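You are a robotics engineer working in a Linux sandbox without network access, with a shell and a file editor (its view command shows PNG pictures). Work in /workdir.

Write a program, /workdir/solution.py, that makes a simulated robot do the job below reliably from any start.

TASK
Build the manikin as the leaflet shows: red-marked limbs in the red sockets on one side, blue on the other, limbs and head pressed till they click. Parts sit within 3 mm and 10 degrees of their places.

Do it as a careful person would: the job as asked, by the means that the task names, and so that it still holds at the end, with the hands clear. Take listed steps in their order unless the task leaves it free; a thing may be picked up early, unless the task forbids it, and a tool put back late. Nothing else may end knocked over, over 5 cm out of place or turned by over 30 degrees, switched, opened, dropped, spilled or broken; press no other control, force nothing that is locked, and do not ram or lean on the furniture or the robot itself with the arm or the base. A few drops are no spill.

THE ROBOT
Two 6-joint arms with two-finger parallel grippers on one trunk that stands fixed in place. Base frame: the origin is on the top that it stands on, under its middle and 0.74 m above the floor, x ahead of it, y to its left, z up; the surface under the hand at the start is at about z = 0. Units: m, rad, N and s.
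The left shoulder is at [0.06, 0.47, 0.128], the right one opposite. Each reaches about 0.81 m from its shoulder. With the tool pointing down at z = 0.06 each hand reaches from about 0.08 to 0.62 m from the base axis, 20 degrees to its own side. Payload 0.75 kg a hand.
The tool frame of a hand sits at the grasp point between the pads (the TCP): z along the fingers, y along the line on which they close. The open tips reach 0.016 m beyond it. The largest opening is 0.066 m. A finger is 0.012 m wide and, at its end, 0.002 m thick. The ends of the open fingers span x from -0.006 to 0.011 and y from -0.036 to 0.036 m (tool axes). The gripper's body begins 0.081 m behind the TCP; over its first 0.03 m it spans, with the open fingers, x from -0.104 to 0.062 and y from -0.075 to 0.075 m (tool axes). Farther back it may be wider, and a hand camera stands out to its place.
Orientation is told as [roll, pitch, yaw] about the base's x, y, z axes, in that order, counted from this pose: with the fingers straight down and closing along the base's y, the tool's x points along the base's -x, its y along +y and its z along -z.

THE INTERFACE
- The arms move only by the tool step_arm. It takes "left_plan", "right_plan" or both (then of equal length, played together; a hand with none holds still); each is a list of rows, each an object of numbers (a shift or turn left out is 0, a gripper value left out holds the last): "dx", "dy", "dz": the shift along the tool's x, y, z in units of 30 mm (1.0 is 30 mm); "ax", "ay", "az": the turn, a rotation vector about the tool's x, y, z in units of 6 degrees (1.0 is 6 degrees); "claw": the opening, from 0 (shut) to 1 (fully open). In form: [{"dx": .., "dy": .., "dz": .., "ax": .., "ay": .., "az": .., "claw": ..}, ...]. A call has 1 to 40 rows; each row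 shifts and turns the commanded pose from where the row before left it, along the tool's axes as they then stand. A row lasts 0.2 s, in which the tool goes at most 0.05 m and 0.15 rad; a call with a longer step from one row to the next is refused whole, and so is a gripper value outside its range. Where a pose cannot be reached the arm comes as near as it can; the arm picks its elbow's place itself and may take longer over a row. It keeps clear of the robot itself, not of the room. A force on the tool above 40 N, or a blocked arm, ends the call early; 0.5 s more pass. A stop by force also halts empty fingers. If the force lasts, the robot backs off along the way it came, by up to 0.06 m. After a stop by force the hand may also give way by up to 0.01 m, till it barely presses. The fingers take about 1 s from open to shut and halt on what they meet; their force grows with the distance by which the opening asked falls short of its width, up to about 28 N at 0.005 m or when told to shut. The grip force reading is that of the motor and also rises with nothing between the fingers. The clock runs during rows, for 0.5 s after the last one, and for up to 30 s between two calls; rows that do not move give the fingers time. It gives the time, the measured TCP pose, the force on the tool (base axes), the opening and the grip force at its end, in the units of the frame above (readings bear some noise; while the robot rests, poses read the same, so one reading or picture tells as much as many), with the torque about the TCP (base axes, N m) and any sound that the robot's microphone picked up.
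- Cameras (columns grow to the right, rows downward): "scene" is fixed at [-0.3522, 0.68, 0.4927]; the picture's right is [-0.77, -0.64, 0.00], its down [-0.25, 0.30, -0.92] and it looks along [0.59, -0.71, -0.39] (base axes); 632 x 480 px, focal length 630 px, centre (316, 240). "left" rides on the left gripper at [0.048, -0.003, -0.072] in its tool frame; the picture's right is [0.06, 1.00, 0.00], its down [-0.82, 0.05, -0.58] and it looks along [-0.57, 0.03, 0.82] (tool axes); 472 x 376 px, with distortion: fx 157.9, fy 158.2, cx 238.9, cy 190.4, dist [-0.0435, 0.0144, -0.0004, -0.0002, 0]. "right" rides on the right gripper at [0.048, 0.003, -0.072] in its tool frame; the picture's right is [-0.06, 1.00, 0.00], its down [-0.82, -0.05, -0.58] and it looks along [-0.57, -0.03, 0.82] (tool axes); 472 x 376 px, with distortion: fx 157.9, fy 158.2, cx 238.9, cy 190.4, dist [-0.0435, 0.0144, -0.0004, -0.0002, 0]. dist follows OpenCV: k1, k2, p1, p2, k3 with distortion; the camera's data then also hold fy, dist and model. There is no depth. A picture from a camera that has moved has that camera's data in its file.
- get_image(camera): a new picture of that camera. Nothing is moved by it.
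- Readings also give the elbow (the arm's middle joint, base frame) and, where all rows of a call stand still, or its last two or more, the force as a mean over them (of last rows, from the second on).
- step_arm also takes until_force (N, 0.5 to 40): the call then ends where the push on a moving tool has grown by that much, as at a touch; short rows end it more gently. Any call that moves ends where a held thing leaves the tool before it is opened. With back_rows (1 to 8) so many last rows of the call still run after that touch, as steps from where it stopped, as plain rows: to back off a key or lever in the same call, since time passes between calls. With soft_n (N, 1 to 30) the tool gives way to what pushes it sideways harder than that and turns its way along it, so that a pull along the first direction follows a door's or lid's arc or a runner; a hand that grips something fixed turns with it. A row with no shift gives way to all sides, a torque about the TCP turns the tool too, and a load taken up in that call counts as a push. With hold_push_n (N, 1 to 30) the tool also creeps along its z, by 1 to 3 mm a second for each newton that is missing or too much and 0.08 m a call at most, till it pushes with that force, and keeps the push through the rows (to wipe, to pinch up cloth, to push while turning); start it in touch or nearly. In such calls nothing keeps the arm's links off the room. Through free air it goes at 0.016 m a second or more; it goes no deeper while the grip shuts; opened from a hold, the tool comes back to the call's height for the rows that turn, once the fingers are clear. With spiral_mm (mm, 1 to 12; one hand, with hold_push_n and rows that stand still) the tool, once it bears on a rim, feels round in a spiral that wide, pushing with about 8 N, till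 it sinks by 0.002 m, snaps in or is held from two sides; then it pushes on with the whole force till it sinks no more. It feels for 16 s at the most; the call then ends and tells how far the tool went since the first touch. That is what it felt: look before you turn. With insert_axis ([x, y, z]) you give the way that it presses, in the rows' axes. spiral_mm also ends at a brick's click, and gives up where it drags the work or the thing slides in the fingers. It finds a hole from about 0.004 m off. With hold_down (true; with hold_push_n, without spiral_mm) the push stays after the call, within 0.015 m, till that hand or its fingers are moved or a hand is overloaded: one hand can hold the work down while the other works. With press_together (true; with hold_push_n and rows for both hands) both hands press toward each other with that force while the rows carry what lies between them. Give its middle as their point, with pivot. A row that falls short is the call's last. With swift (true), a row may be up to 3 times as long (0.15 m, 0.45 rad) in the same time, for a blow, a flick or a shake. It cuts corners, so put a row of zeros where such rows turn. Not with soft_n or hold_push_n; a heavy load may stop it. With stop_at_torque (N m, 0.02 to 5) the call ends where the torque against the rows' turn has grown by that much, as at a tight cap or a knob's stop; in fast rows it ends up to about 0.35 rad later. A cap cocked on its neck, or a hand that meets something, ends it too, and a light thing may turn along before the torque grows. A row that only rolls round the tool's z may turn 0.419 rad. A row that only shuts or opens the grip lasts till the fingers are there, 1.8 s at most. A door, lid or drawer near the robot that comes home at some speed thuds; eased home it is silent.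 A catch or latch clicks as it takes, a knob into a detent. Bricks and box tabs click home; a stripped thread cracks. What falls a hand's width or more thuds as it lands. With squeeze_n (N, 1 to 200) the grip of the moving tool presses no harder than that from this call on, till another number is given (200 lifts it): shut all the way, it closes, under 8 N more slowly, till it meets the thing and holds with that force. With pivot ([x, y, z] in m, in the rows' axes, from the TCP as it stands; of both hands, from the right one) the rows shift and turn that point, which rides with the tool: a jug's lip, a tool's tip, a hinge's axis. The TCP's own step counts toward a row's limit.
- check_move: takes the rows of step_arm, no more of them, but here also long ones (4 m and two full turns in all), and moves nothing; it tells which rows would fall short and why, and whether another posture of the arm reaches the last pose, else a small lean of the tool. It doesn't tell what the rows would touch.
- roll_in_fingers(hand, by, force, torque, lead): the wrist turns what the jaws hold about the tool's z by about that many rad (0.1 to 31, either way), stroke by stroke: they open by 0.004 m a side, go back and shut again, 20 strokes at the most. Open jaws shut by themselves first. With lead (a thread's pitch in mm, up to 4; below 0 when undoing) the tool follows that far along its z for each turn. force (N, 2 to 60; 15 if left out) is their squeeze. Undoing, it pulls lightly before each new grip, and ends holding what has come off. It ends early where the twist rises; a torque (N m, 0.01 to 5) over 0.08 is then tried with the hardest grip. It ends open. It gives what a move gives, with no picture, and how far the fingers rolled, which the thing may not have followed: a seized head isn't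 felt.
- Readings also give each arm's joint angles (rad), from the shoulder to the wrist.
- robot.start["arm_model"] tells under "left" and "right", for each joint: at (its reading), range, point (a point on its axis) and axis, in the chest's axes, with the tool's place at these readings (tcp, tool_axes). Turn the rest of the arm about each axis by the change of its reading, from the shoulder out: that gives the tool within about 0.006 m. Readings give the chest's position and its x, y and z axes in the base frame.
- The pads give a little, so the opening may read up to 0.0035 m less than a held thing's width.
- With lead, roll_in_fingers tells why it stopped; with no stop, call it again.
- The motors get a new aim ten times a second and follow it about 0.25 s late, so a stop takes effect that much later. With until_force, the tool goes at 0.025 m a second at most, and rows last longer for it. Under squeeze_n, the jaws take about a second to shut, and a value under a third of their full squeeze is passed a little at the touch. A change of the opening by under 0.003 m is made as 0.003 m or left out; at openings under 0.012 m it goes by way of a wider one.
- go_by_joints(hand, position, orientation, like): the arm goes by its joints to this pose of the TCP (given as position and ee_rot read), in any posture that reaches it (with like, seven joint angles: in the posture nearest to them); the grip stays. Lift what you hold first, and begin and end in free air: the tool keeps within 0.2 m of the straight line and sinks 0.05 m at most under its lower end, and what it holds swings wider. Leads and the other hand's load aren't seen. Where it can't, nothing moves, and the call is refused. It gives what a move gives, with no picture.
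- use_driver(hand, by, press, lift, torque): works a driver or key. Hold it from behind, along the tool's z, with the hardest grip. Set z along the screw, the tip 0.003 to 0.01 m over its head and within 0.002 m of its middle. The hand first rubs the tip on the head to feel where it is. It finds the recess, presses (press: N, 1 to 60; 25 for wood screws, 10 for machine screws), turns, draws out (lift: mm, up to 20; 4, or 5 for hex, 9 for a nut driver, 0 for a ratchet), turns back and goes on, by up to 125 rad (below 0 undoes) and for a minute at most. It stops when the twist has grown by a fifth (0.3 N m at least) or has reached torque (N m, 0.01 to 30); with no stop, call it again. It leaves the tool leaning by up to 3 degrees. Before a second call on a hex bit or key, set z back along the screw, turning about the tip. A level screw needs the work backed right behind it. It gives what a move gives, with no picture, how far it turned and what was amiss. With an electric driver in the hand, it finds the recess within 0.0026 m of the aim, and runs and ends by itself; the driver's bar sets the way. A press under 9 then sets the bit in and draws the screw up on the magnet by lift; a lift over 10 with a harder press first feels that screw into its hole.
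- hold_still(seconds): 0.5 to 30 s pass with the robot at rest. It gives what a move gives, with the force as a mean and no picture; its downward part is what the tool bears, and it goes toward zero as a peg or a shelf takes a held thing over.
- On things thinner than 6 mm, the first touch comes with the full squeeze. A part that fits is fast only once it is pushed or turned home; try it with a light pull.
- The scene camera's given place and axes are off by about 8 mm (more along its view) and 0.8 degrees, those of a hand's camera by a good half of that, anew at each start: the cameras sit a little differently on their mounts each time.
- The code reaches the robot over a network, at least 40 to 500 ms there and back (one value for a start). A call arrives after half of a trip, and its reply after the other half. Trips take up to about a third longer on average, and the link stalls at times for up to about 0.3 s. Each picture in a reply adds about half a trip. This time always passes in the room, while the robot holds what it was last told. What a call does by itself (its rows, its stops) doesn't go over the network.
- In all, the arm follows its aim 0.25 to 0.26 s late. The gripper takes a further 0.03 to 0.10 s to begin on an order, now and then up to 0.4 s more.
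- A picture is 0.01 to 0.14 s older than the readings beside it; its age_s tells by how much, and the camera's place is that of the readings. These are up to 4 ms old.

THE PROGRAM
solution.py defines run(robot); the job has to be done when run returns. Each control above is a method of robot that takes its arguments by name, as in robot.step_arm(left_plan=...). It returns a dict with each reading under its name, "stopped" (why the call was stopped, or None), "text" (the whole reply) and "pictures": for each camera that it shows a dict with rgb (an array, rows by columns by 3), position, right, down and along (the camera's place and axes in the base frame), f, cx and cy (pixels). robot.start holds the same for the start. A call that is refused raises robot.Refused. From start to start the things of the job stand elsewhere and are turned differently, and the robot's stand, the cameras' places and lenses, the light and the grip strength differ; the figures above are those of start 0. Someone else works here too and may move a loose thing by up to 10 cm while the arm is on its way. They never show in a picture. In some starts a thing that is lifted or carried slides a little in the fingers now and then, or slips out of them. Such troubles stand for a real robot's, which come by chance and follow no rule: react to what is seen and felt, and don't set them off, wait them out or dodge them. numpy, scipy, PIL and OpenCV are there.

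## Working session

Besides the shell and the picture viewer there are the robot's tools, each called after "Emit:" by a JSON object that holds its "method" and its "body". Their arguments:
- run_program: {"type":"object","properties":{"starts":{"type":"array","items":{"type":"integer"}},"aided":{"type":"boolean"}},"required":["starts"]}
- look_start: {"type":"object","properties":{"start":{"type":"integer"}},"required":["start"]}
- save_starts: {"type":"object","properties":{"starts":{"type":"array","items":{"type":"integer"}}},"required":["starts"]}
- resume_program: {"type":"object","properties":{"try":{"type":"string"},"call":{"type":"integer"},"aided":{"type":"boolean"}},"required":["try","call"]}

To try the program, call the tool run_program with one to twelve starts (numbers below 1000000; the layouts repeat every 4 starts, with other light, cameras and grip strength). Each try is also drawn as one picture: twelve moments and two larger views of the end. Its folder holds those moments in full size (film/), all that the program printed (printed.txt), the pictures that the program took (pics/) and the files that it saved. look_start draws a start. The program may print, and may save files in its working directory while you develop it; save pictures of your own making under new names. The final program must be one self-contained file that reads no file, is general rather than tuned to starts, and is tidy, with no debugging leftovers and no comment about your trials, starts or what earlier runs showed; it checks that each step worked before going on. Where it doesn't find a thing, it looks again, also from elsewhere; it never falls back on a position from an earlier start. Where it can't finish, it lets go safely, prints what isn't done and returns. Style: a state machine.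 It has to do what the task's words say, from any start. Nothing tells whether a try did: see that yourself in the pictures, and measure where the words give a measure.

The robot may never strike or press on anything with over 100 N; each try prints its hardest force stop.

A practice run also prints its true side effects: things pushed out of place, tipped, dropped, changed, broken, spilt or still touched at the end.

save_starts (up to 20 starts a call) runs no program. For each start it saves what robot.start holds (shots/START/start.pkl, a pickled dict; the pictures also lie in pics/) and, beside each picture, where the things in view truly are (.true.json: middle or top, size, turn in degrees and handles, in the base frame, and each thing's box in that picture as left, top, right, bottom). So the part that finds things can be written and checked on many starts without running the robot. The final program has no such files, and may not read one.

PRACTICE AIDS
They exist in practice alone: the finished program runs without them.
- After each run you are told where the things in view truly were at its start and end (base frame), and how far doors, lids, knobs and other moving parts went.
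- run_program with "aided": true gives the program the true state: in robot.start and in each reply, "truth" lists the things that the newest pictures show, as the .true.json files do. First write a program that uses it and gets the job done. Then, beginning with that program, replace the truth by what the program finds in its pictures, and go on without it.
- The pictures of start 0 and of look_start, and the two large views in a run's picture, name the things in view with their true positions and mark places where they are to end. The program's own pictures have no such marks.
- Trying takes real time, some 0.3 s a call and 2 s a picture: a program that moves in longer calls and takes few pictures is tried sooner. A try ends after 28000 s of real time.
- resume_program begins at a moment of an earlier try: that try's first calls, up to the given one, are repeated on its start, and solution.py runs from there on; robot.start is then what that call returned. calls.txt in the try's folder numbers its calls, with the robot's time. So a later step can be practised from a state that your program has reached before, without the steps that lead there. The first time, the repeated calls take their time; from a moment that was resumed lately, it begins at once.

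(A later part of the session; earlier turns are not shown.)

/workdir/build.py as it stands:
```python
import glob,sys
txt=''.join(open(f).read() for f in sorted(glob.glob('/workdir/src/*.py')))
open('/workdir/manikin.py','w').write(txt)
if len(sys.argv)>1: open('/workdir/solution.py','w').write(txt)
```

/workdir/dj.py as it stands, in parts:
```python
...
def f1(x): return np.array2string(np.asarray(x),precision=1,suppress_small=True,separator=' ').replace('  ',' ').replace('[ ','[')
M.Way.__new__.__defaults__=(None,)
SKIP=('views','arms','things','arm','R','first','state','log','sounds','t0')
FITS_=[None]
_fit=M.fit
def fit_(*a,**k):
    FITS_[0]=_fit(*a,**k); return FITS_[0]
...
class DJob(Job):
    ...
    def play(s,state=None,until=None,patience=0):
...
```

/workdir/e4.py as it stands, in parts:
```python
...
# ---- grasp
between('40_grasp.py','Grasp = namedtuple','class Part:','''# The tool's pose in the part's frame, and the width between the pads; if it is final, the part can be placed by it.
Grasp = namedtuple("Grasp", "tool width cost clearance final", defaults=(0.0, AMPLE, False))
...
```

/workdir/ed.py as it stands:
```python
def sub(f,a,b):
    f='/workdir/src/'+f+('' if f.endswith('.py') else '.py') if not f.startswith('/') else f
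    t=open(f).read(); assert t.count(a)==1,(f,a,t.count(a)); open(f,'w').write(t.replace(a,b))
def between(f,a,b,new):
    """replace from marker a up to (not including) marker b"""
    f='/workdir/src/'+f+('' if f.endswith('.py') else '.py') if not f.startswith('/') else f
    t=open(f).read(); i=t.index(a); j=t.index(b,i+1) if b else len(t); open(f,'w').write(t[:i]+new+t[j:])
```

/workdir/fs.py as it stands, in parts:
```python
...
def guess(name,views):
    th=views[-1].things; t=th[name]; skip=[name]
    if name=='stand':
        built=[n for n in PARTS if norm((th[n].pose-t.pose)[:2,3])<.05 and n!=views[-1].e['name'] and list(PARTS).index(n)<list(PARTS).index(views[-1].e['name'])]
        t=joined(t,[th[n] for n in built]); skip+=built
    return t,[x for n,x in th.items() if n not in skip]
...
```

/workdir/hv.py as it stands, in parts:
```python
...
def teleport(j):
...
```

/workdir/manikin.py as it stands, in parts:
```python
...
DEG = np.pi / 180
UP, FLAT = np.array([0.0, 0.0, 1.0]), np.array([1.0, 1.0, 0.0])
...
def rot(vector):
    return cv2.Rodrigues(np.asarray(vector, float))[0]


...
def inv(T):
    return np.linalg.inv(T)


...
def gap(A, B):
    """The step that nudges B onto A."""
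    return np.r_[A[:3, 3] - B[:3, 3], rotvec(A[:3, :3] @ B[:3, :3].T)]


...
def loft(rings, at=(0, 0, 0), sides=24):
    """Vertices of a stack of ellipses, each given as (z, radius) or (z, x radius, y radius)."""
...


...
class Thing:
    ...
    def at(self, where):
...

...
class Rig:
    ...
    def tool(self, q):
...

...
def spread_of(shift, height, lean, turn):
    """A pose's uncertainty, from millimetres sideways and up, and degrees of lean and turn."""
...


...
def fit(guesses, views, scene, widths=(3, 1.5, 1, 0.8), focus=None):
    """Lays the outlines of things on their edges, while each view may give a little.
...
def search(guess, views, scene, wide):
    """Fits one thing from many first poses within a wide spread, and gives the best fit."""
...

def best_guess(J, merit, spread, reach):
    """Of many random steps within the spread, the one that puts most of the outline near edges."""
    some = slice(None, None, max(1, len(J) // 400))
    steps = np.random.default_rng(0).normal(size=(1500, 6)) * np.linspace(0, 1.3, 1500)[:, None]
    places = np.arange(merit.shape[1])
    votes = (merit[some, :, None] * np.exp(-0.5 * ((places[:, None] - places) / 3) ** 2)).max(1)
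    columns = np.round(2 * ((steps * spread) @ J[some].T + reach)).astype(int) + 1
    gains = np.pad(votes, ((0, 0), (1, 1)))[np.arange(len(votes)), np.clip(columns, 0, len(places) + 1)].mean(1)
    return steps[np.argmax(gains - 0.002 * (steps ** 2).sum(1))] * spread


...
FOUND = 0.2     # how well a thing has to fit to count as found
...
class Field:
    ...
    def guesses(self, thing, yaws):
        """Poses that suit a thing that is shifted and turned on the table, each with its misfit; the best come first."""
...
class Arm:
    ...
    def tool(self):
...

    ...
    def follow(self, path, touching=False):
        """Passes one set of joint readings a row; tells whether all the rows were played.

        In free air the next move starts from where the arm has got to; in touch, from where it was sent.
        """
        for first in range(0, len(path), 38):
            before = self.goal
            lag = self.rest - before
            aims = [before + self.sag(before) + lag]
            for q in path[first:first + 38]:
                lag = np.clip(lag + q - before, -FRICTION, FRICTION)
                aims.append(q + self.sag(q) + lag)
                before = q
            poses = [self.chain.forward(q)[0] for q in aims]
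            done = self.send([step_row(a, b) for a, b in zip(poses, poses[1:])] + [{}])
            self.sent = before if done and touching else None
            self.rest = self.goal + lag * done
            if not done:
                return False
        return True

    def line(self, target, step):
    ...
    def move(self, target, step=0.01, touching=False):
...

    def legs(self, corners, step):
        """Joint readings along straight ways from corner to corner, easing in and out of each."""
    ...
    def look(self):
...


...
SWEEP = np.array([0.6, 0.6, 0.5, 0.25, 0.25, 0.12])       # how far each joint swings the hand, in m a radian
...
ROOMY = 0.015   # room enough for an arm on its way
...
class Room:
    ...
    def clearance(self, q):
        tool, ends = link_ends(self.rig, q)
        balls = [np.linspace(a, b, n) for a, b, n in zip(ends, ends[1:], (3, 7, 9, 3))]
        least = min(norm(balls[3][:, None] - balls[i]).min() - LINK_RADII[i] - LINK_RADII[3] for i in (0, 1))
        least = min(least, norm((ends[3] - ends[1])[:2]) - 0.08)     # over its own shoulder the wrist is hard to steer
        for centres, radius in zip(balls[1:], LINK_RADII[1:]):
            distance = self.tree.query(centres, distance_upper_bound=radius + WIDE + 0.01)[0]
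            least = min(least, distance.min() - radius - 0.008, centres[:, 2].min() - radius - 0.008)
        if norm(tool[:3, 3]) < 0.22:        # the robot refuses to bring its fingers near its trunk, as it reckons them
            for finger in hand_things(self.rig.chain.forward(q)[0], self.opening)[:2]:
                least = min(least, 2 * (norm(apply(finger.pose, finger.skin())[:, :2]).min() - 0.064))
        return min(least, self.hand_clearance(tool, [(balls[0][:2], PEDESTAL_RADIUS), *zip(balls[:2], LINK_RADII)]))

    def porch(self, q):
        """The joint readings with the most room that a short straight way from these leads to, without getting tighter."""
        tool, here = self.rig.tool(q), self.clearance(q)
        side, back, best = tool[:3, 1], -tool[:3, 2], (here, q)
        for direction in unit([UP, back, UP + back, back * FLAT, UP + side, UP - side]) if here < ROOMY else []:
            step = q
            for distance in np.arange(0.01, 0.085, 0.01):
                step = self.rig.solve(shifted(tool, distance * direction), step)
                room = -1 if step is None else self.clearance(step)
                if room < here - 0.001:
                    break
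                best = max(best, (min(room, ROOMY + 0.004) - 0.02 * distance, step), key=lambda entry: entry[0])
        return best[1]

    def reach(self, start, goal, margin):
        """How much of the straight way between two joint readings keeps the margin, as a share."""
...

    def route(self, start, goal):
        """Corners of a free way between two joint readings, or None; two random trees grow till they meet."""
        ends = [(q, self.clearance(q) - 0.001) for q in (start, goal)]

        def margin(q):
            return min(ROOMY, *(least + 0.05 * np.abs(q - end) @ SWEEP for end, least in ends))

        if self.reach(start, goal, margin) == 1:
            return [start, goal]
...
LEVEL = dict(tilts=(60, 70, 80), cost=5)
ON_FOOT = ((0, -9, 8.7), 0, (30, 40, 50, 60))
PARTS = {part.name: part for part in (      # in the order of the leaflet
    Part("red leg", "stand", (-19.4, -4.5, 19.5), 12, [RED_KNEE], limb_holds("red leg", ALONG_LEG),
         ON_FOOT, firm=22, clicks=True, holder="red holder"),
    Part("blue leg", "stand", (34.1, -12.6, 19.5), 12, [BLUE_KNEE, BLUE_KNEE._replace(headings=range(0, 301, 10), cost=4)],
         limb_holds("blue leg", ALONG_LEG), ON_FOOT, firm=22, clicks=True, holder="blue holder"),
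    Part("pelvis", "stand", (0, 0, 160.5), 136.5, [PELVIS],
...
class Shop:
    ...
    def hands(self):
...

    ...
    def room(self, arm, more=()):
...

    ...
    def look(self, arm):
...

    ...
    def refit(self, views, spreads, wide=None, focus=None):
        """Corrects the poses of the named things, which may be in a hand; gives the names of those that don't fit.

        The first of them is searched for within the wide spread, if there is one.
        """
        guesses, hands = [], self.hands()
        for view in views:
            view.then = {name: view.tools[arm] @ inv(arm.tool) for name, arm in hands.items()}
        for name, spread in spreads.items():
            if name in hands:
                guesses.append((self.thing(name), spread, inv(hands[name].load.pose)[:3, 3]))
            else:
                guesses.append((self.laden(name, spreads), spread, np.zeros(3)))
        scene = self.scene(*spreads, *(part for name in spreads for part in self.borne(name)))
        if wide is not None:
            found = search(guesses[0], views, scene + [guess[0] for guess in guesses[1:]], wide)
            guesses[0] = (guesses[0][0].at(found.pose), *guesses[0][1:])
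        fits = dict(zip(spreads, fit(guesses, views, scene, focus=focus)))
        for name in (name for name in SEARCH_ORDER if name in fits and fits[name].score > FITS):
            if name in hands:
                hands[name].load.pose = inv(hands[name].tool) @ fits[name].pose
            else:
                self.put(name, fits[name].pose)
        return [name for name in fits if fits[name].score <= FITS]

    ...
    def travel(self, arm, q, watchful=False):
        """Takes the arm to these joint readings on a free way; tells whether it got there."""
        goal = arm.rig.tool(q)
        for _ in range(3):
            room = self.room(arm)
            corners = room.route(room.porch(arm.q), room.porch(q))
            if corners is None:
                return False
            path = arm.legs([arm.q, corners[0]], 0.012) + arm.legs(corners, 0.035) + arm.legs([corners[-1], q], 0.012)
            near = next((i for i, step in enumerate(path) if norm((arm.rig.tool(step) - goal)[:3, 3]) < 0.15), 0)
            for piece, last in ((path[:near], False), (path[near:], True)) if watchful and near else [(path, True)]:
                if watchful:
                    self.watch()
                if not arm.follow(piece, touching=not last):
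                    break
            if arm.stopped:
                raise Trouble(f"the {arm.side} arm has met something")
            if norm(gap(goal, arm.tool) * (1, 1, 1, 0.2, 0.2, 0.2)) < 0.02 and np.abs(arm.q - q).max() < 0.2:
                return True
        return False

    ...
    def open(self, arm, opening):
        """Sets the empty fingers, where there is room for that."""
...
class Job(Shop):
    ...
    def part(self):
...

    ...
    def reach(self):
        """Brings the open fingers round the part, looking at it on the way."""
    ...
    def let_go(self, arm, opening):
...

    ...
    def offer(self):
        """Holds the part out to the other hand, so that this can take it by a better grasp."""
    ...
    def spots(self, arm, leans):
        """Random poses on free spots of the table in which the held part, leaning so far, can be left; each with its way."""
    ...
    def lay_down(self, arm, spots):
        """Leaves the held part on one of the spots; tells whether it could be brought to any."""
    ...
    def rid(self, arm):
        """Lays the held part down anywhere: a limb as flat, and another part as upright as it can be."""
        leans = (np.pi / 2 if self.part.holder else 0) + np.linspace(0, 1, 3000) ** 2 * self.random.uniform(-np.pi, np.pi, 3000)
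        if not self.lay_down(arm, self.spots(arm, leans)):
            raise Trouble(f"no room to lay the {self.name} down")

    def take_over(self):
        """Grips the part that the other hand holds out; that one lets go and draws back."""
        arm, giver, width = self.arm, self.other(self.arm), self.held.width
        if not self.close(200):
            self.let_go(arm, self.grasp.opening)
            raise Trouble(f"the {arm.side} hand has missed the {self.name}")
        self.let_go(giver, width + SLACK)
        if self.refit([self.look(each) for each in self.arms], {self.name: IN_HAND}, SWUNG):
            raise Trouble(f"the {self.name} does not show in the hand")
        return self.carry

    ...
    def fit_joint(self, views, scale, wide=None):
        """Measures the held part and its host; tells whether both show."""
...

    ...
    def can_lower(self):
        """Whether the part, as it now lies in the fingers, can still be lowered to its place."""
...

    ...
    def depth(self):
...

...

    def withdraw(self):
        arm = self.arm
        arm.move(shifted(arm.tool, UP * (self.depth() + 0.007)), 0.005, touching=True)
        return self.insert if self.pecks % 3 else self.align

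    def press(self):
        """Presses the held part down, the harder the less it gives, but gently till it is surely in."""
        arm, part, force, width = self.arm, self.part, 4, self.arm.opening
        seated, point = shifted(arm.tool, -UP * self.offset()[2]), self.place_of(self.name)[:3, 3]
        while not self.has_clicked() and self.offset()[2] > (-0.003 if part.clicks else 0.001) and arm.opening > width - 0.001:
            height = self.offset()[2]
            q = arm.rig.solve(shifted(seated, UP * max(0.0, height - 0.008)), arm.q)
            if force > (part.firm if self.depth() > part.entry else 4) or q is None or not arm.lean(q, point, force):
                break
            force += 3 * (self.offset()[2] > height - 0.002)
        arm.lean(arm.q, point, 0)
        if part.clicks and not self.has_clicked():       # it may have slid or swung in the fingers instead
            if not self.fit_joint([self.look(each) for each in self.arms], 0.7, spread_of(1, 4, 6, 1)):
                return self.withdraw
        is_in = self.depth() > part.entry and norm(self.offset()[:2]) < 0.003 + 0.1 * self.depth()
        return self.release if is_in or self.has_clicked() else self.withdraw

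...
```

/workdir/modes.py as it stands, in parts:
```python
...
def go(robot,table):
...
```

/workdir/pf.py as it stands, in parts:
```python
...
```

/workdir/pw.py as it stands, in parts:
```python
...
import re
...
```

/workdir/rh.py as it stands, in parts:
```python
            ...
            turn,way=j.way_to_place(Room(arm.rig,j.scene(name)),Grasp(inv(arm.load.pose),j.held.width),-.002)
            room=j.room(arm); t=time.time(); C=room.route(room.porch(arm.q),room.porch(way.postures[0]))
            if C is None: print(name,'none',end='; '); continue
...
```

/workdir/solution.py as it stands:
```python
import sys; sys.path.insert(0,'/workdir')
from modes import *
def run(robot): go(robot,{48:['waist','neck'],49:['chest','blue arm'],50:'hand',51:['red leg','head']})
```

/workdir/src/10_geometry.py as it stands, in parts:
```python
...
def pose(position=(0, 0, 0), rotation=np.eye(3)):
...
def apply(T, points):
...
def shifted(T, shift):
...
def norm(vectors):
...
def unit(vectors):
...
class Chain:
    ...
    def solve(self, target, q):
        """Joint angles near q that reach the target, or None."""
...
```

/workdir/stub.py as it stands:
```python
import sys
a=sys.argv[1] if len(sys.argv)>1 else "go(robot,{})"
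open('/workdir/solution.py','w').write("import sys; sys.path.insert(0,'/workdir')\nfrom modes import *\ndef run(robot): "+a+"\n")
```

```bash
cd /workdir && export OMP_NUM_THREADS=1 && cat > /tmp/e.py <<'E'
from ed import *
# routes
between('35_plan','''    def route(self''',None,'''    def margin(self, start, goal, most):
        """How much room a way has to keep at some joint readings; near its ends it can't have much more than they have."""
        ends = [(q, self.clearance(q) - 0.001) for q in (start, goal)]
        return lambda q: min(most, *(least + 0.05 * np.abs(q - end) @ SWEEP for end, least in ends))

    def route(self, start, goal):
        """Corners of a free way between two joint readings, or None; two random trees grow till they meet."""
        margin = self.margin(start, goal, ROOMY)
        if self.reach(start, goal, margin) == 1:
            return [start, goal]
        random = np.random.default_rng(0)
        trees = [[[start]], [[goal]]]

        def grow(tree, towards):
            way = min(tree, key=lambda way: np.abs(way[-1] - towards) @ SWEEP)
            share = self.reach(way[-1], towards, margin)
            tree.append(way + [way[-1] + share * (towards - way[-1])])
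            return share

        for turn in range(240):
            this, that = trees[turn % 2], trees[1 - turn % 2]
            towards = start + random.random() * (goal - start) + random.normal(size=6) * (0.25 + turn / 300)
            if grow(this, np.clip(towards + (0, -0.25, -0.1, 0, 0, 0), *self.rig.limits.T)) > 0 and grow(that, this[-1][-1]) == 1:
                way, corners = trees[0][-1] + trees[1][-1][-2::-1], [start]
                while len(way) > 1:
                    far = next(i for i in range(len(way) - 1, 0, -1) if i == 1 or self.reach(way[0], way[i], margin) == 1)
                    way = way[far:]
                    corners.append(way[0])
                return corners
        return None

    def lowered(self, corners):
        """The way with its corners drawn in and down, so that a load would not fall far."""
        corners, random, margin = list(corners), np.random.default_rng(0), self.margin(corners[0], corners[-1], 1.6 * ROOMY)

        def cost(way):
            tools = np.array([self.rig.tool(q)[:3, 3] for a, b in zip(way, way[1:]) for q in np.linspace(a, b, 4)])
            return tools[:, 2].max() + 0.2 * (np.abs(np.diff(way, axis=0)) @ SWEEP).sum()

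        for _, i in product(range(80), range(1, len(corners) - 1)):
            before, corner, after = corners[i - 1:i + 2]
            drawn = corner + random.uniform(0, 0.4) * (before + random.random() * (after - before) - corner)
            drawn = np.clip(drawn + 0.08 * random.normal(size=6), *self.rig.limits.T)
            if cost([before, drawn, after]) < cost([before, corner, after]):
                if all(self.reach(drawn, end, margin) == 1 for end in (before, after)):
                    corners[i] = drawn
        return corners
''')
sub('50_shop','''                return False
            path = arm.legs([arm.q, corners[0]], 0.012)''','''                return False
            corners = room.lowered(corners) if arm.load else corners
            path = arm.legs([arm.q, corners[0]], 0.012)''')
# bench, porch
sub('35_plan','''        if norm(tool[:3, 3]) < 0.22: ''','''        for (_, y, z), radius in ((tool[:3, 3], 0.04), (apply(tool, (0, 0, -0.11)), 0.11)):     # furniture stands beside the table
            least = min(least, max(0.57 - abs(y), z - 0.15) - radius)
        if norm(tool[:3, 3]) < 0.22: ''')
sub('35_plan','''        for direction in unit([UP, back, UP + back, back * FLAT, UP + side, UP - side]) if here < ROOMY else []:''',
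'''        directions = [UP, back, UP + back, back * FLAT, UP + side, UP - side] + list(loft([(0.1, 1)], sides=8)) * int(here < 0)
        for direction in unit(directions) if here < ROOMY else []:''')
# legs are pushed on the hip
sub('40_grasp','''ON_FOOT = ((0, -9, 8.7), 0, (30, 40, 50, 60))
''','')
sub('40_grasp','''         ON_FOOT, firm=22, clicks=True, holder="red holder"),''','''         ((0.7, 3.5, 138.7), 7, [79]), firm=22, clicks=True, holder="red holder"),''')
sub('40_grasp','''ALONG_LEG), ON_FOOT, firm=22''','''ALONG_LEG), ((-15.7, 12.9, 139.2), 7, [79]), firm=22''')
E
PYTHONPATH=. python /tmp/e.py && python build.py && sed -i 's/            if C is None: print(name,.none.,end=.; .); continue/&\n            C=room.lowered(C)/' rh.py && (python rh.py 031_start44 031_start45 028_start28 028_start29 > /tmp/a.txt & python rh.py 031_start46 031_start47 028_start30 028_start31 > /tmp/b.txt; wait; cat /tmp/a.txt /tmp/b.txt)
```

```text
031_start44: red le n7 z15 x28 y21 0s; blue l n8 z15 x24 y9 0s; pelvis n26 z36 x29 y8 3s; waist n24 z35 x22 y14 2s; chest n21 z39 x22 y22 4s; neck n21 z36 x22 y14 2s; head n32 z36 x22 y18 2s; blue a n16 z32 x24 y19 3s; red ar n60 z68 x43 y41 5s; 
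031_start45: red le n15 z15 x40 y26 1s; blue l n15 z16 x32 y9 2s; pelvis n23 z40 x30 y6 2s; waist n25 z38 x30 y6 2s; chest n25 z40 x30 y16 4s; neck n24 z36 x30 y6 3s; head n31 z36 x30 y12 1s; blue a n39 z35 x49 y25 6s; red ar n42 z32 x45 y40 1s; 
028_start28: red le n7 z15 x28 y21 0s; blue l n8 z16 x23 y9 0s; pelvis n27 z36 x28 y8 3s; waist n24 z35 x22 y15 4s; chest n21 z39 x22 y22 3s; neck n19 z34 x25 y14 1s; head n33 z36 x22 y18 2s; blue a n15 z32 x24 y19 2s; red ar n13 z31 x27 y31 0s; 
028_start29: red le n9 z15 x34 y25 0s; blue l n23 z37 x36 y15 4s; pelvis n21 z35 x30 y6 2s; waist n24 z38 x30 y6 1s; chest n23 z37 x30 y16 4s; neck n45 z71 x30 y18 3s; head n33 z40 x32 y12 2s; blue a n42 z31 x49 y26 2s; red ar n39 z31 x42 y35 3s; 
031_start46: red le n9 z15 x26 y19 0s; blue l n23 z33 x24 y18 2s; pelvis n43 z67 x24 y13 2s; waist n26 z35 x28 y9 2s; chest n22 z38 x24 y18 3s; neck n39 z34 x24 y16 2s; head n35 z35 x24 y22 2s; blue a n16 z33 x23 y28 1s; red ar n15 z32 x29 y29 0s; 
031_start47: red le n9 z15 x32 y18 0s; blue l n15 z15 x28 y14 2s; pelvis n38 z64 x28 y15 2s; waist n47 z68 x29 y19 4s; chest n34 z56 x29 y27 4s; neck n22 z37 x28 y11 3s; head n27 z36 x28 y27 3s; blue a n19 z33 x27 y4 0s; red ar n33 z31 x43 y28 0s; 
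028_start30: red le n9 z15 x26 y19 0s; blue l n7 z15 x22 y17 0s; pelvis n42 z67 x24 y13 2s; waist n24 z36 x24 y9 3s; chest n23 z38 x24 y18 3s; neck n33 z34 x24 y16 2s; head n29 z38 x24 y22 1s; blue a n17 z33 x23 y28 1s; red ar n44 z36 x44 y30 4s; 
028_start31: red le n9 z15 x32 y17 0s; blue l n12 z16 x26 y14 2s; pelvis n21 z36 x28 y3 3s; waist n26 z35 x28 y9 2s; chest n21 z39 x28 y22 2s; neck n24 z41 x28 y12 2s; head n27 z36 x28 y27 3s; blue a n17 z33 x27 y25 2s; red ar n35 z31 x44 y31 1s; 
```

```bash
cd /workdir && export OMP_NUM_THREADS=1 && cat > /tmp/e.py <<'E'
from ed import *
sub('35_plan','''    def route(self, start, goal):''','''    def route(self, start, goal, seed=0):''')
sub('35_plan','''        random = np.random.default_rng(0)
        trees =''','''        random = np.random.default_rng(seed)
        trees =''')
between('35_plan','''    def lowered(self''',None,'''    def peak(self, corners):
        """How high the tool gets on a way."""
        return max(self.rig.tool(q)[2, 3] for a, b in zip(corners, corners[1:]) for q in np.linspace(a, b, 4))

    def lowered(self, corners):
        """The way with its corners drawn in and down."""
        corners, random, margin = list(corners), np.random.default_rng(0), self.margin(corners[0], corners[-1], 1.6 * ROOMY)

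        def cost(way):
            return self.peak(way) + 0.2 * (np.abs(np.diff(way, axis=0)) @ SWEEP).sum()

        for _, i in product(range(80), range(1, len(corners) - 1)):
            before, corner, after = corners[i - 1:i + 2]
            drawn = corner + random.uniform(0, 0.4) * (before + random.random() * (after - before) - corner)
            drawn = np.clip(drawn + 0.08 * random.normal(size=6), *self.rig.limits.T)
            if cost([before, drawn, after]) < cost([before, corner, after]):
                if all(self.reach(end, drawn, margin) == 1 for end in (before, after)):
                    corners[i] = drawn
        return corners

    def low_route(self, start, goal):
        """A route from which a load would not fall far, or None."""
        ways = []
        for seed in range(4):
            corners = self.route(start, goal, seed)
            ways += [self.lowered(corners)] if corners else []
            if not ways or self.peak(ways[-1]) < self.peak([start, goal]) + 0.08:
                break
        return min(ways, key=self.peak, default=None)
''')
sub('50_shop','''            corners = room.route(room.porch(arm.q), room.porch(q))
''','''            corners = (room.low_route if arm.load else room.route)(room.porch(arm.q), room.porch(q))
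''')
sub('50_shop','''            corners = room.lowered(corners) if arm.load else corners
''','')
E
PYTHONPATH=. python /tmp/e.py && python build.py && sed -i '/C=room.lowered(C)/d; s/C=room.route(/C=room.low_route(/' rh.py && (python rh.py 031_start44 031_start45 028_start28 028_start29 > /tmp/a.txt & python rh.py 031_start46 031_start47 028_start30 028_start31 > /tmp/b.txt; wait; cat /tmp/a.txt /tmp/b.txt)
```

```text
031_start44: red le n7 z15 x28 y21 0s; blue l n8 z15 x24 y9 0s; pelvis n26 z36 x29 y8 3s; waist n24 z35 x22 y14 2s; chest n21 z39 x22 y22 4s; neck n21 z36 x22 y14 2s; head n32 z36 x22 y18 3s; blue a n16 z32 x24 y19 3s; red ar n40 z33 x42 y36 4s; 
031_start45: red le n15 z15 x40 y26 1s; blue l n15 z15 x32 y8 3s; pelvis n23 z40 x30 y6 2s; waist n25 z38 x30 y6 3s; chest n25 z40 x30 y16 4s; neck n24 z36 x30 y6 2s; head n33 z37 x30 y12 3s; blue a n40 z33 x53 y28 4s; red ar n42 z32 x45 y40 1s; 
028_start28: red le n7 z15 x28 y21 0s; blue l n8 z16 x23 y9 0s; pelvis n27 z36 x28 y8 3s; waist n25 z35 x22 y13 3s; chest n21 z39 x22 y22 4s; neck n19 z34 x25 y14 1s; head n33 z36 x22 y18 3s; blue a n15 z32 x24 y19 2s; red ar n13 z31 x27 y31 0s; 
028_start29: red le n9 z15 x34 y25 0s; blue l n14 z16 x32 y8 5s; pelvis n21 z35 x30 y6 3s; waist n24 z38 x30 y6 2s; chest n23 z37 x30 y16 4s; neck n30 z36 x29 y7 3s; head n32 z40 x30 y12 2s; blue a n42 z31 x49 y26 1s; red ar n39 z31 x42 y35 2s; 
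031_start46: red le n9 z15 x26 y19 0s; blue l n11 z15 x22 y17 4s; pelvis n23 z37 x24 y2 6s; waist n26 z34 x31 y12 3s; chest n22 z38 x24 y18 3s; neck n39 z34 x24 y16 2s; head n35 z35 x24 y22 2s; blue a n16 z33 x23 y28 1s; red ar n15 z32 x29 y29 0s; 
031_start47: red le n9 z15 x32 y18 0s; blue l n15 z15 x28 y14 2s; pelvis n25 z37 x28 y8 4s; waist n35 z36 x28 y12 4s; chest n31 z47 x28 y27 8s; neck n22 z37 x28 y11 2s; head n27 z36 x28 y27 3s; blue a n19 z33 x27 y4 0s; red ar n33 z31 x43 y28 0s; 
028_start30: red le n9 z15 x26 y19 0s; blue l n7 z15 x22 y17 0s; pelvis n23 z34 x24 y10 5s; waist n24 z36 x24 y9 2s; chest n23 z38 x24 y18 3s; neck n33 z34 x24 y16 1s; head n29 z38 x24 y22 2s; blue a n17 z33 x23 y28 1s; red ar n44 z36 x44 y30 1s; 
028_start31: red le n9 z15 x32 y17 0s; blue l n12 z16 x26 y14 2s; pelvis n21 z36 x28 y3 3s; waist n26 z35 x28 y9 2s; chest n21 z39 x28 y22 3s; neck n24 z41 x28 y12 2s; head n27 z36 x28 y27 3s; blue a n17 z33 x27 y25 1s; red ar n35 z31 x44 y31 1s; 
```

```bash
cd /workdir && export OMP_NUM_THREADS=1 && cat > /tmp/e.py <<'E'
from ed import *
sub('50_shop','''            found = search(guesses[0], views, scene + [guess[0] for guess in guesses[1:]], wide)
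            guesses[0] = (guesses[0][0].at(found.pose), *guesses[0][1:])
''','''            first, others = guesses[0][0], scene + [guess[0] for guess in guesses[1:]]
            found = search(guesses[0], views, others, wide)
            if first.name in hands and found.score < FOUND:
                swung = find_swung(guesses[0], views, others, hands[first.name].tool)
                found = swung if swung.score > max(found.score + 0.05, FOUND) else found
            guesses[0] = (first.at(found.pose), *guesses[0][1:])
''')
sub('25_fit','''def best_guess(''','''def find_swung(guess, views, scene, tool):
    """The best fit of a held thing that may have swung any way about the line between the pads."""
    thing, _, pivot = guess
    pads = tool @ pose((0.004, 0, 0.009))
    poses = [pads @ pose(rotation=rot((0, angle, 0))) @ inv(pads) @ thing.pose for angle in np.arange(10, 360, 10) * DEG]
    return max((fit([(thing.at(where), spread_of(2, 2, 5, 5), pivot)], views, scene, (3, 2, 1))[0] for where in poses),
               key=lambda found: found.score)


def best_guess(''')
between('70_job','''    def withdraw(self):''','''    def press(self)''','''    def withdraw(self):
        """Lifts the part clear after a miss, which may have swung a limb in the fingers."""
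        arm = self.arm
        arm.move(shifted(arm.tool, UP * (max(self.depth(), 0) + 0.007)), 0.005, touching=True)
        if self.part.holder and not self.fit_joint([self.look(each) for each in self.arms], 0.5, spread_of(1, 1, 6, 1)):
            return self.align
        return self.carry if not self.can_lower() else self.insert if self.pecks % 3 else self.align

''')
between('70_job','''        if not self.lay_down(arm, self.spots(arm, leans)):''','''    def take_over(''','''        if not self.lay_down(arm, self.spots(arm, leans)):
            self.set_down(arm)

    def set_down(self, arm):
        """Lowers the held part where it is, as far as there is room, and lets go."""
        room, q, lower = self.room(arm), arm.q, arm.q
        least = min(room.clearance(q) - 0.002, 0)
        while lower is not None and room.clearance(lower) > least:
            q, lower = lower, arm.rig.solve(shifted(arm.rig.tool(lower), -UP * 0.003), lower)
        arm.move(arm.rig.tool(q), 0.005)
        self.let_go(arm, self.held.opening)

''')
E
PYTHONPATH=. python /tmp/e.py && python build.py && cat > t51.py <<'E'
from hv import *
j=job('031_start51',205); arm=j.arms[0]; room=j.room(arm); p=room.porch(arm.q)
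print(room.clearance(arm.q),room.clearance(p),f1(mm(gap(arm.rig.tool(p),arm.tool))))
teleport(j); t=time.time()
try: print(j.offer(),time.time()-t)
except Trouble as e: print(e)
E
python t51.py; cat > /tmp/m.py <<'E'
class Soft(DJob):
    def __init__(s,*a,**k):
        super().__init__(*a,**k)
        for n in('red leg','blue leg'): PARTS[n].firm=4
def legs(robot): Soft(robot).play(patience=3,until=lambda s:len(s.checked)==2)
E
cat /tmp/m.py >> modes.py; python stub.py "legs(robot)"
```

```text
-0.00035324735940272904 0.02021948931713233 [-35.2 35.2  5.  0.  -0.  0. ]
<bound method Job.reach of <dj.DJob object at 0x7f3fabb36900>> 8.50211238861084
```

```bash
cd /workdir && cat solution.py && tail -6 modes.py && python build.py && rm -rf src_032 && cp -r src src_032
```

```text
import sys; sys.path.insert(0,'/workdir')
from modes import *
def run(robot): legs(robot)
    else: Drop(robot).plan(m).play(patience=12)
class Soft(DJob):
    def __init__(s,*a,**k):
        super().__init__(*a,**k)
        for n in('red leg','blue leg'): PARTS[n].firm=4
def legs(robot): Soft(robot).play(patience=3,until=lambda s:len(s.checked)==2)
```

Emit:
{"method": "run_program", "body": {"starts": [46,38,29,43,24,21], "aided": true}}

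```text
start 46: the program ran to its end; ended at 430 s after 220 calls; force stops 0; side effects: none; picture: runs/032_start46/film.png
truly, at the start (base frame, m): manikin stand middle [0.24, -0.018, 0.149], turned -97.0 degrees; manikin pelvis middle [0.111, -0.026, 0.016], turned -107.0 degrees; manikin waist ball middle [0.105, 0.062, 0.009], turned -103.0 degrees; manikin chest middle [0.016, 0.186, 0.029], turned -102.0 degrees; manikin neck middle [0.025, -0.164, 0.008], turned -94.0 degrees; straight manikin leg middle [0.206, 0.203, 0.084], turned -107.0 degrees; bent manikin leg middle [0.232, -0.179, 0.084], turned -103.0 degrees; raised manikin arm middle [0.242, 0.313, 0.15], turned -107.0 degrees; hanging manikin arm middle [0.197, -0.297, 0.07], turned -103.0 degrees; manikin head middle [0.032, -0.23, 0.02], turned -91.0 degrees; limb holder middle [0.222, 0.245, 0.053], turned -107.0 degrees; limb holder middle [0.218, -0.235, 0.053], turned -103.0 degrees; leaflet middle [0.443, 0.067, 0.133], turned -92.0 degrees
truly, at the end (base frame, m): manikin stand middle [0.24, -0.018, 0.149], turned -97.0 degrees; manikin pelvis middle [0.111, -0.026, 0.016], turned -107.0 degrees; manikin waist ball middle [0.105, 0.062, 0.009], turned -103.0 degrees; manikin chest middle [0.016, 0.186, 0.029], turned -102.0 degrees; manikin neck middle [0.025, -0.164, 0.008], turned -94.0 degrees; straight manikin leg middle [0.236, 0.002, 0.084], turned -96.0 degrees; bent manikin leg middle [0.227, -0.042, 0.084], turned -97.0 degrees; raised manikin arm middle [0.242, 0.313, 0.15], turned -107.0 degrees; hanging manikin arm middle [0.197, -0.297, 0.07], turned -103.0 degrees; manikin head middle [0.032, -0.23, 0.02], turned -91.0 degrees; leaflet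 middle [0.443, 0.067, 0.133], turned -92.0 degrees; limb holder middle [0.218, -0.235, 0.053], turned -103.0 degrees; limb holder middle [0.222, 0.245, 0.053], turned -107.0 degrees

start 38: the program ran to its end; ended at 562 s after 323 calls; force stops 0; side effects: none; picture: runs/032_start38/film.png
truly, at the start (base frame, m): manikin stand middle [0.24, -0.018, 0.149], turned -97.0 degrees; manikin pelvis middle [0.111, -0.026, 0.016], turned -107.0 degrees; manikin waist ball middle [0.105, 0.062, 0.009], turned -103.0 degrees; manikin chest middle [0.016, 0.186, 0.029], turned -102.0 degrees; manikin neck middle [0.025, -0.164, 0.008], turned -94.0 degrees; straight manikin leg middle [0.206, 0.203, 0.084], turned -107.0 degrees; bent manikin leg middle [0.232, -0.179, 0.084], turned -103.0 degrees; raised manikin arm middle [0.242, 0.313, 0.15], turned -107.0 degrees; hanging manikin arm middle [0.197, -0.297, 0.07], turned -103.0 degrees; manikin head middle [0.032, -0.23, 0.02], turned -91.0 degrees; limb holder middle [0.218, -0.235, 0.053], turned -103.0 degrees; limb holder middle [0.222, 0.245, 0.053], turned -107.0 degrees
truly, at the end (base frame, m): manikin stand middle [0.24, -0.018, 0.149], turned -96.0 degrees; manikin pelvis middle [0.111, -0.026, 0.016], turned -107.0 degrees; manikin waist ball middle [0.105, 0.062, 0.009], turned -103.0 degrees; manikin chest middle [0.016, 0.186, 0.029], turned -102.0 degrees; manikin neck middle [0.025, -0.164, 0.008], turned -94.0 degrees; straight manikin leg middle [0.236, 0.001, 0.084], turned -97.0 degrees; bent manikin leg middle [0.227, -0.043, 0.084], turned -96.0 degrees; raised manikin arm middle [0.242, 0.313, 0.15], turned -107.0 degrees; hanging manikin arm middle [0.197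, -0.297, 0.07], turned -103.0 degrees; manikin head middle [0.032, -0.23, 0.02], turned -91.0 degrees; leaflet middle [0.443, 0.067, 0.133], turned -92.0 degrees; limb holder middle [0.218, -0.235, 0.053], turned -103.0 degrees; limb holder middle [0.222, 0.245, 0.053], turned -107.0 degrees

start 29: the program ran to its end; ended at 482 s after 256 calls; force stops 0; side effects: none; picture: runs/032_start29/film.png
truly, at the start (base frame, m): manikin stand middle [0.299, 0.053, 0.149], turned -72.0 degrees; manikin pelvis middle [0.15, 0.027, 0.016], turned -83.0 degrees; manikin waist ball middle [0.071, 0.064, 0.009], turned -104.0 degrees; manikin chest middle [0.039, 0.165, 0.029], turned -53.0 degrees; manikin neck middle [0.131, -0.047, 0.008], turned -103.0 degrees; straight manikin leg middle [0.332, 0.247, 0.084], turned -69.0 degrees; bent manikin leg middle [0.338, -0.088, 0.084], turned -121.0 degrees; raised manikin arm middle [0.293, 0.356, 0.15], turned -69.0 degrees; hanging manikin arm middle [0.267, -0.188, 0.07], turned -121.0 degrees; leaflet middle [0.532, 0.031, 0.133], turned -88.0 degrees; limb holder middle [0.306, -0.135, 0.053], turned -121.0 degrees; limb holder middle [0.318, 0.29, 0.053], turned -69.0 degrees
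truly, at the end (base frame, m): manikin stand middle [0.299, 0.052, 0.149], turned -72.0 degrees; manikin pelvis middle [0.15, 0.027, 0.016], turned -83.0 degrees; manikin waist ball middle [0.071, 0.064, 0.009], turned -104.0 degrees; manikin chest middle [0.039, 0.165, 0.029], turned -53.0 degrees; manikin neck middle [0.131, -0.047, 0.008], turned -103.0 degrees; straight manikin leg middle [0.287, 0.068, 0.084], turned -71.0 degrees; bent manikin leg middle [0.297, 0.024, 0.084], turned -72.0 degrees; raised manikin arm middle [0.293, 0.357, 0.15], turned -70.0 degrees; hanging manikin arm middle [0.267, -0.189, 0.07], turned -121.0 degrees; manikin head middle [0.048, -0.128, 0.02], turned -117.0 degrees; leaflet middle [0.532, 0.031, 0.133], turned -88.0 degrees; limb holder middle [0.306, -0.136, 0.053], turned -121.0 degrees; limb holder middle [0.317, 0.291, 0.053], turned -70.0 degrees

start 43: the program ran to its end; ended at 483 s after 241 calls; force stops 0; side effects: none; picture: runs/032_start43/film.png
truly, at the start (base frame, m): manikin stand middle [0.282, 0.024, 0.149], turned -93.0 degrees; manikin pelvis middle [0.166, -0.008, 0.016], turned -77.0 degrees; manikin waist ball middle [0.108, 0.078, 0.009], turned -115.0 degrees; manikin chest middle [0.154, 0.269, 0.029], turned -79.0 degrees; manikin neck middle [0.164, -0.104, 0.008], turned -115.0 degrees; straight manikin leg middle [0.316, 0.171, 0.084], turned -56.0 degrees; bent manikin leg middle [0.287, -0.147, 0.084], turned -114.0 degrees; raised manikin arm middle [0.254, 0.268, 0.15], turned -56.0 degrees; hanging manikin arm middle [0.231, -0.256, 0.07], turned -114.0 degrees; manikin head middle [0.152, -0.272, 0.02], turned -74.0 degrees; leaflet middle [0.509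, 0.065, 0.133], turned -87.0 degrees; limb holder middle [0.293, 0.209, 0.053], turned -56.0 degrees; limb holder middle [0.262, -0.198, 0.053], turned -114.0 degrees
truly, at the end (base frame, m): manikin stand middle [0.282, 0.024, 0.149], turned -93.0 degrees; manikin pelvis middle [0.166, -0.008, 0.016], turned -77.0 degrees; manikin waist ball middle [0.108, 0.078, 0.009], turned -115.0 degrees; manikin chest middle [0.154, 0.269, 0.029], turned -79.0 degrees; manikin neck middle [0.164, -0.104, 0.008], turned -115.0 degrees; straight manikin leg middle [0.277, 0.043, 0.084], turned -92.0 degrees; bent manikin leg middle [0.27, -0.001, 0.084], turned -93.0 degrees; raised manikin arm middle [0.254, 0.268, 0.15], turned -56.0 degrees; hanging manikin arm middle [0.231, -0.256, 0.07], turned -114.0 degrees; manikin head middle [0.152, -0.272, 0.02], turned -74.0 degrees; leaflet middle [0.509, 0.065, 0.133], turned -87.0 degrees; limb holder middle [0.262, -0.199, 0.053], turned -114.0 degrees; limb holder middle [0.293, 0.209, 0.053], turned -56.0 degrees

start 24: the program ran to its end; ended at 496 s after 250 calls; force stops 0; side effects: none; picture: runs/032_start24/film.png
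truly, at the start (base frame, m): manikin stand middle [0.22, 0.08, 0.149], turned -89.0 degrees; manikin pelvis middle [0.131, -0.045, 0.016], turned -117.0 degrees; manikin waist ball middle [0.079, 0.071, 0.009], turned -81.0 degrees; manikin chest middle [0.04, 0.226, 0.029], turned -58.0 degrees; manikin neck middle [0.156, -0.145, 0.008], turned -112.0 degrees; straight manikin leg middle [0.27, 0.218, 0.084], turned -85.0 degrees; bent manikin leg middle [0.244, -0.094, 0.084], turned -91.0 degrees; raised manikin arm middle [0.261, 0.333, 0.15], turned -85.0 degrees; hanging manikin arm middle [0.235, -0.216, 0.07], turned -91.0 degrees; manikin head middle [0.047, -0.185, 0.02], turned -123.0 degrees; leaflet middle [0.485, 0.155, 0.133], turned -88.0 degrees; limb holder middle [0.268, 0.263, 0.053], turned -85.0 degrees; limb holder middle [0.242, -0.151, 0.053], turned -91.0 degrees
truly, at the end (base frame, m): manikin stand middle [0.22, 0.08, 0.149], turned -89.0 degrees; manikin pelvis middle [0.131, -0.045, 0.016], turned -117.0 degrees; manikin waist ball middle [0.079, 0.071, 0.009], turned -81.0 degrees; manikin chest middle [0.04, 0.226, 0.029], turned -58.0 degrees; manikin neck middle [0.156, -0.145, 0.008], turned -112.0 degrees; straight manikin leg middle [0.213, 0.099, 0.084], turned -88.0 degrees; bent manikin leg middle [0.21, 0.054, 0.084], turned -89.0 degrees; raised manikin arm middle [0.261, 0.333, 0.15], turned -85.0 degrees; hanging manikin arm middle [0.235, -0.215, 0.07], turned -91.0 degrees; manikin head middle [0.047, -0.185, 0.02], turned -123.0 degrees; limb holder middle [0.268, 0.263, 0.053], turned -85.0 degrees; limb holder middle [0.242, -0.15, 0.053], turned -91.0 degrees; leaflet middle [0.485, 0.155, 0.133], turned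 -88.0 degrees

start 21: the program ran to its end; ended at 400 s after 225 calls; force stops 0; side effects: none; picture: runs/032_start21/film.png
truly, at the start (base frame, m): manikin stand middle [0.299, 0.053, 0.149], turned -72.0 degrees; manikin pelvis middle [0.15, 0.027, 0.016], turned -83.0 degrees; manikin waist ball middle [0.071, 0.064, 0.009], turned -104.0 degrees; manikin chest middle [0.039, 0.165, 0.029], turned -53.0 degrees; manikin neck middle [0.131, -0.047, 0.008], turned -103.0 degrees; straight manikin leg middle [0.332, 0.247, 0.084], turned -69.0 degrees; bent manikin leg middle [0.338, -0.088, 0.084], turned -121.0 degrees; raised manikin arm middle [0.293, 0.356, 0.15], turned -69.0 degrees; hanging manikin arm middle [0.267, -0.188, 0.07], turned -121.0 degrees; manikin head middle [0.048, -0.128, 0.02], turned -117.0 degrees; limb holder middle [0.306, -0.135, 0.053], turned -121.0 degrees; leaflet middle [0.532, 0.031, 0.133], turned -88.0 degrees; limb holder middle [0.318, 0.29, 0.053], turned -69.0 degrees
truly, at the end (base frame, m): manikin stand middle [0.299, 0.053, 0.149], turned -72.0 degrees; manikin pelvis middle [0.15, 0.027, 0.016], turned -83.0 degrees; manikin waist ball middle [0.071, 0.064, 0.009], turned -104.0 degrees; manikin chest middle [0.039, 0.165, 0.029], turned -53.0 degrees; manikin neck middle [0.131, -0.047, 0.008], turned -103.0 degrees; straight manikin leg middle [0.287, 0.069, 0.084], turned -72.0 degrees; bent manikin leg middle [0.297, 0.025, 0.084], turned -72.0 degrees; raised manikin arm middle [0.293, 0.356, 0.15], turned -70.0 degrees; hanging manikin arm middle [0.267, -0.188, 0.07], turned -121.0 degrees; manikin head middle [0.048, -0.128, 0.02], turned -117.0 degrees; limb holder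 middle [0.306, -0.135, 0.053], turned -121.0 degrees; leaflet middle [0.532, 0.031, 0.133], turned -88.0 degrees; limb holder middle [0.318, 0.29, 0.053], turned -69.0 degrees
```

```bash
cd /workdir && python pf.py | grep ^032; grep -hE "TROUBLE|CRASH|END|MOVED" runs/032_*/out.txt | cut -c1-150; python - <<'E'
import glob,re
for f in sorted(glob.glob('/workdir/runs/032_*/out.txt')):
    S=[m[1][0]+('' ) for l in open(f) if (m:=re.match(r'#\d+ (insert|withdraw|align|carry|regrasp|push|release|press) ',l))]
    print(f[14:-8],''.join(S))
E
grep -B14 -A3 "heard: snap" runs/032_start46/out.txt | tail -20 | cut -c1-130
```

```text
032_start21 [push red leg] rleg:p16/17.2 [push blue leg] bleg:p8/13.0
032_start24 [push red leg] rleg:p8/11.8 [push blue leg] bleg:p16/20.5
032_start29 [push red leg] rleg:p20/23.9 [push blue leg] bleg:p16/17.4
032_start38 [push red leg] rleg:p16/22.3 [push blue leg] bleg:p16/18.9
032_start43 [push red leg] rleg:p8/8.3 [push blue leg] bleg:p20/28.0
032_start46 [push red leg] rleg:p12/16.7 [push blue leg] bleg:p16/21.3
END ['red leg', 'blue leg'] []
END ['red leg', 'blue leg'] []
END ['red leg', 'blue leg'] []
END ['red leg', 'blue leg'] []
END ['red leg', 'blue leg'] []
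END ['red leg', 'blue leg'] []
032_start21 caiprpcaiprp
032_start24 caiprpcaiwiwiprp
032_start29 caiwiprpcaiprp
032_start38 caiwiwiwaiwiprpcaiprp
032_start43 caiprpcaiwiprp
032_start46 caiprpcaiprp
    move #156 l [0.4 -0.7 -3.9 0.3 -0.2 0. ] F [0.6 -0.7 -6.1] w0.0 
--
   fit stand 197,198 0.30/504 [0.4 -0.1 0.  0.  0. -0.1] vs truth [-0.5 0.7 -0.3] yaw -0 tilt 0.0/0
#198 release blue leg t379 real406 w16.9 off [-0.1 1.1 1.4 0.9 0.7 -0.3]
    move #200 r [1.2 0.2 0.2 0.2 -0.2 -0.1] F [1.6 -13.7  0.2] w23.0 
#200 check blue leg t385 real411 w23.0 
   fit blue leg 201,202 0.34/161 [0.2 0.1 1.6 -1.3 2.5 -0.2] vs truth [-0.2 0.7 -0.5] yaw -0 tilt 2.8/2
   fit stand 201,202 0.31/546 [-0.4 -0.1 0.1 0.  0.  0. ] vs truth [-0.9 0.6 -0.2] yaw -0 tilt 0.0/0
#202 push blue leg t385 real413 w23.0 
   fit blue leg 210 0.30/51 [-0.4 -0.  0.5 0.3 -1.  0. ] vs truth [-1.8 0.4 0.2] yaw -0 tilt 1.8/2
   fit stand 210 0.25/78 [1.6 0.3 0.4 -0.  0. -0.6] vs truth [0.7 0.9 0.1] yaw -1 tilt 0.0/0
    settle 1 [-0.4 0.5 0.5 0.1 0. -0.1]
    move #212 r [-1.  0.5 0.6 0.2 -0.2 0.2] F [0.5 3.1 4.1] w0.0 
    lean #213 4 [1.1 0.9 0.5 0.3 -0.2 -0. ] F [1.8 3.6 5.7] w0.0
    lean #214 8 [2.  1.5 0.6 0.4 -0.1 -0. ] F [3.8 4.6 12. ] w0.0
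    lean #215 12 [2.7 0.4 0.5 0.4 0.1 -0.3] F [2.5 5.9 14.6] w0.0
      #216 t425 r  F [2.0, 4.4, 21.3] w 0.0 heard: snap
    lean #216 16 [1.  0.6 -0.4 0.2 0.4 -0.1] F [2.  4.4 21.3] w0.0
    lean #217 0 [-0.1 1.  1.  0.3 -0.1 0.2] F [-1.2 -2.5 -1.5] w0.0
    move #218 r [-0.1 0.5 -4.5 -0.7 0.2 -0. ] F [-0.3 -0.9 -6.5] w0.0 
```

```bash
cd /workdir && diff -r src src_032 && echo same && cat build.py && wc -l src/* && python build.py x && wc -l solution.py && python -m pyflakes solution.py 2>&1 | head
```

```text
same
import glob,sys
txt=''.join(open(f).read() for f in sorted(glob.glob('/workdir/src/*.py')))
open('/workdir/manikin.py','w').write(txt)
if len(sys.argv)>1: open('/workdir/solution.py','w').write(txt)
   186 src/10_geometry.py
    84 src/15_shapes.py
   138 src/17_models.py
   248 src/20_camera.py
   185 src/25_fit.py
   160 src/27_find.py
   152 src/30_arm.py
   158 src/35_plan.py
   172 src/40_grasp.py
    47 src/45_look.py
   205 src/50_shop.py
   523 src/70_job.py
  2258 total
2258 solution.py
python3.13: No module named pyflakes
```

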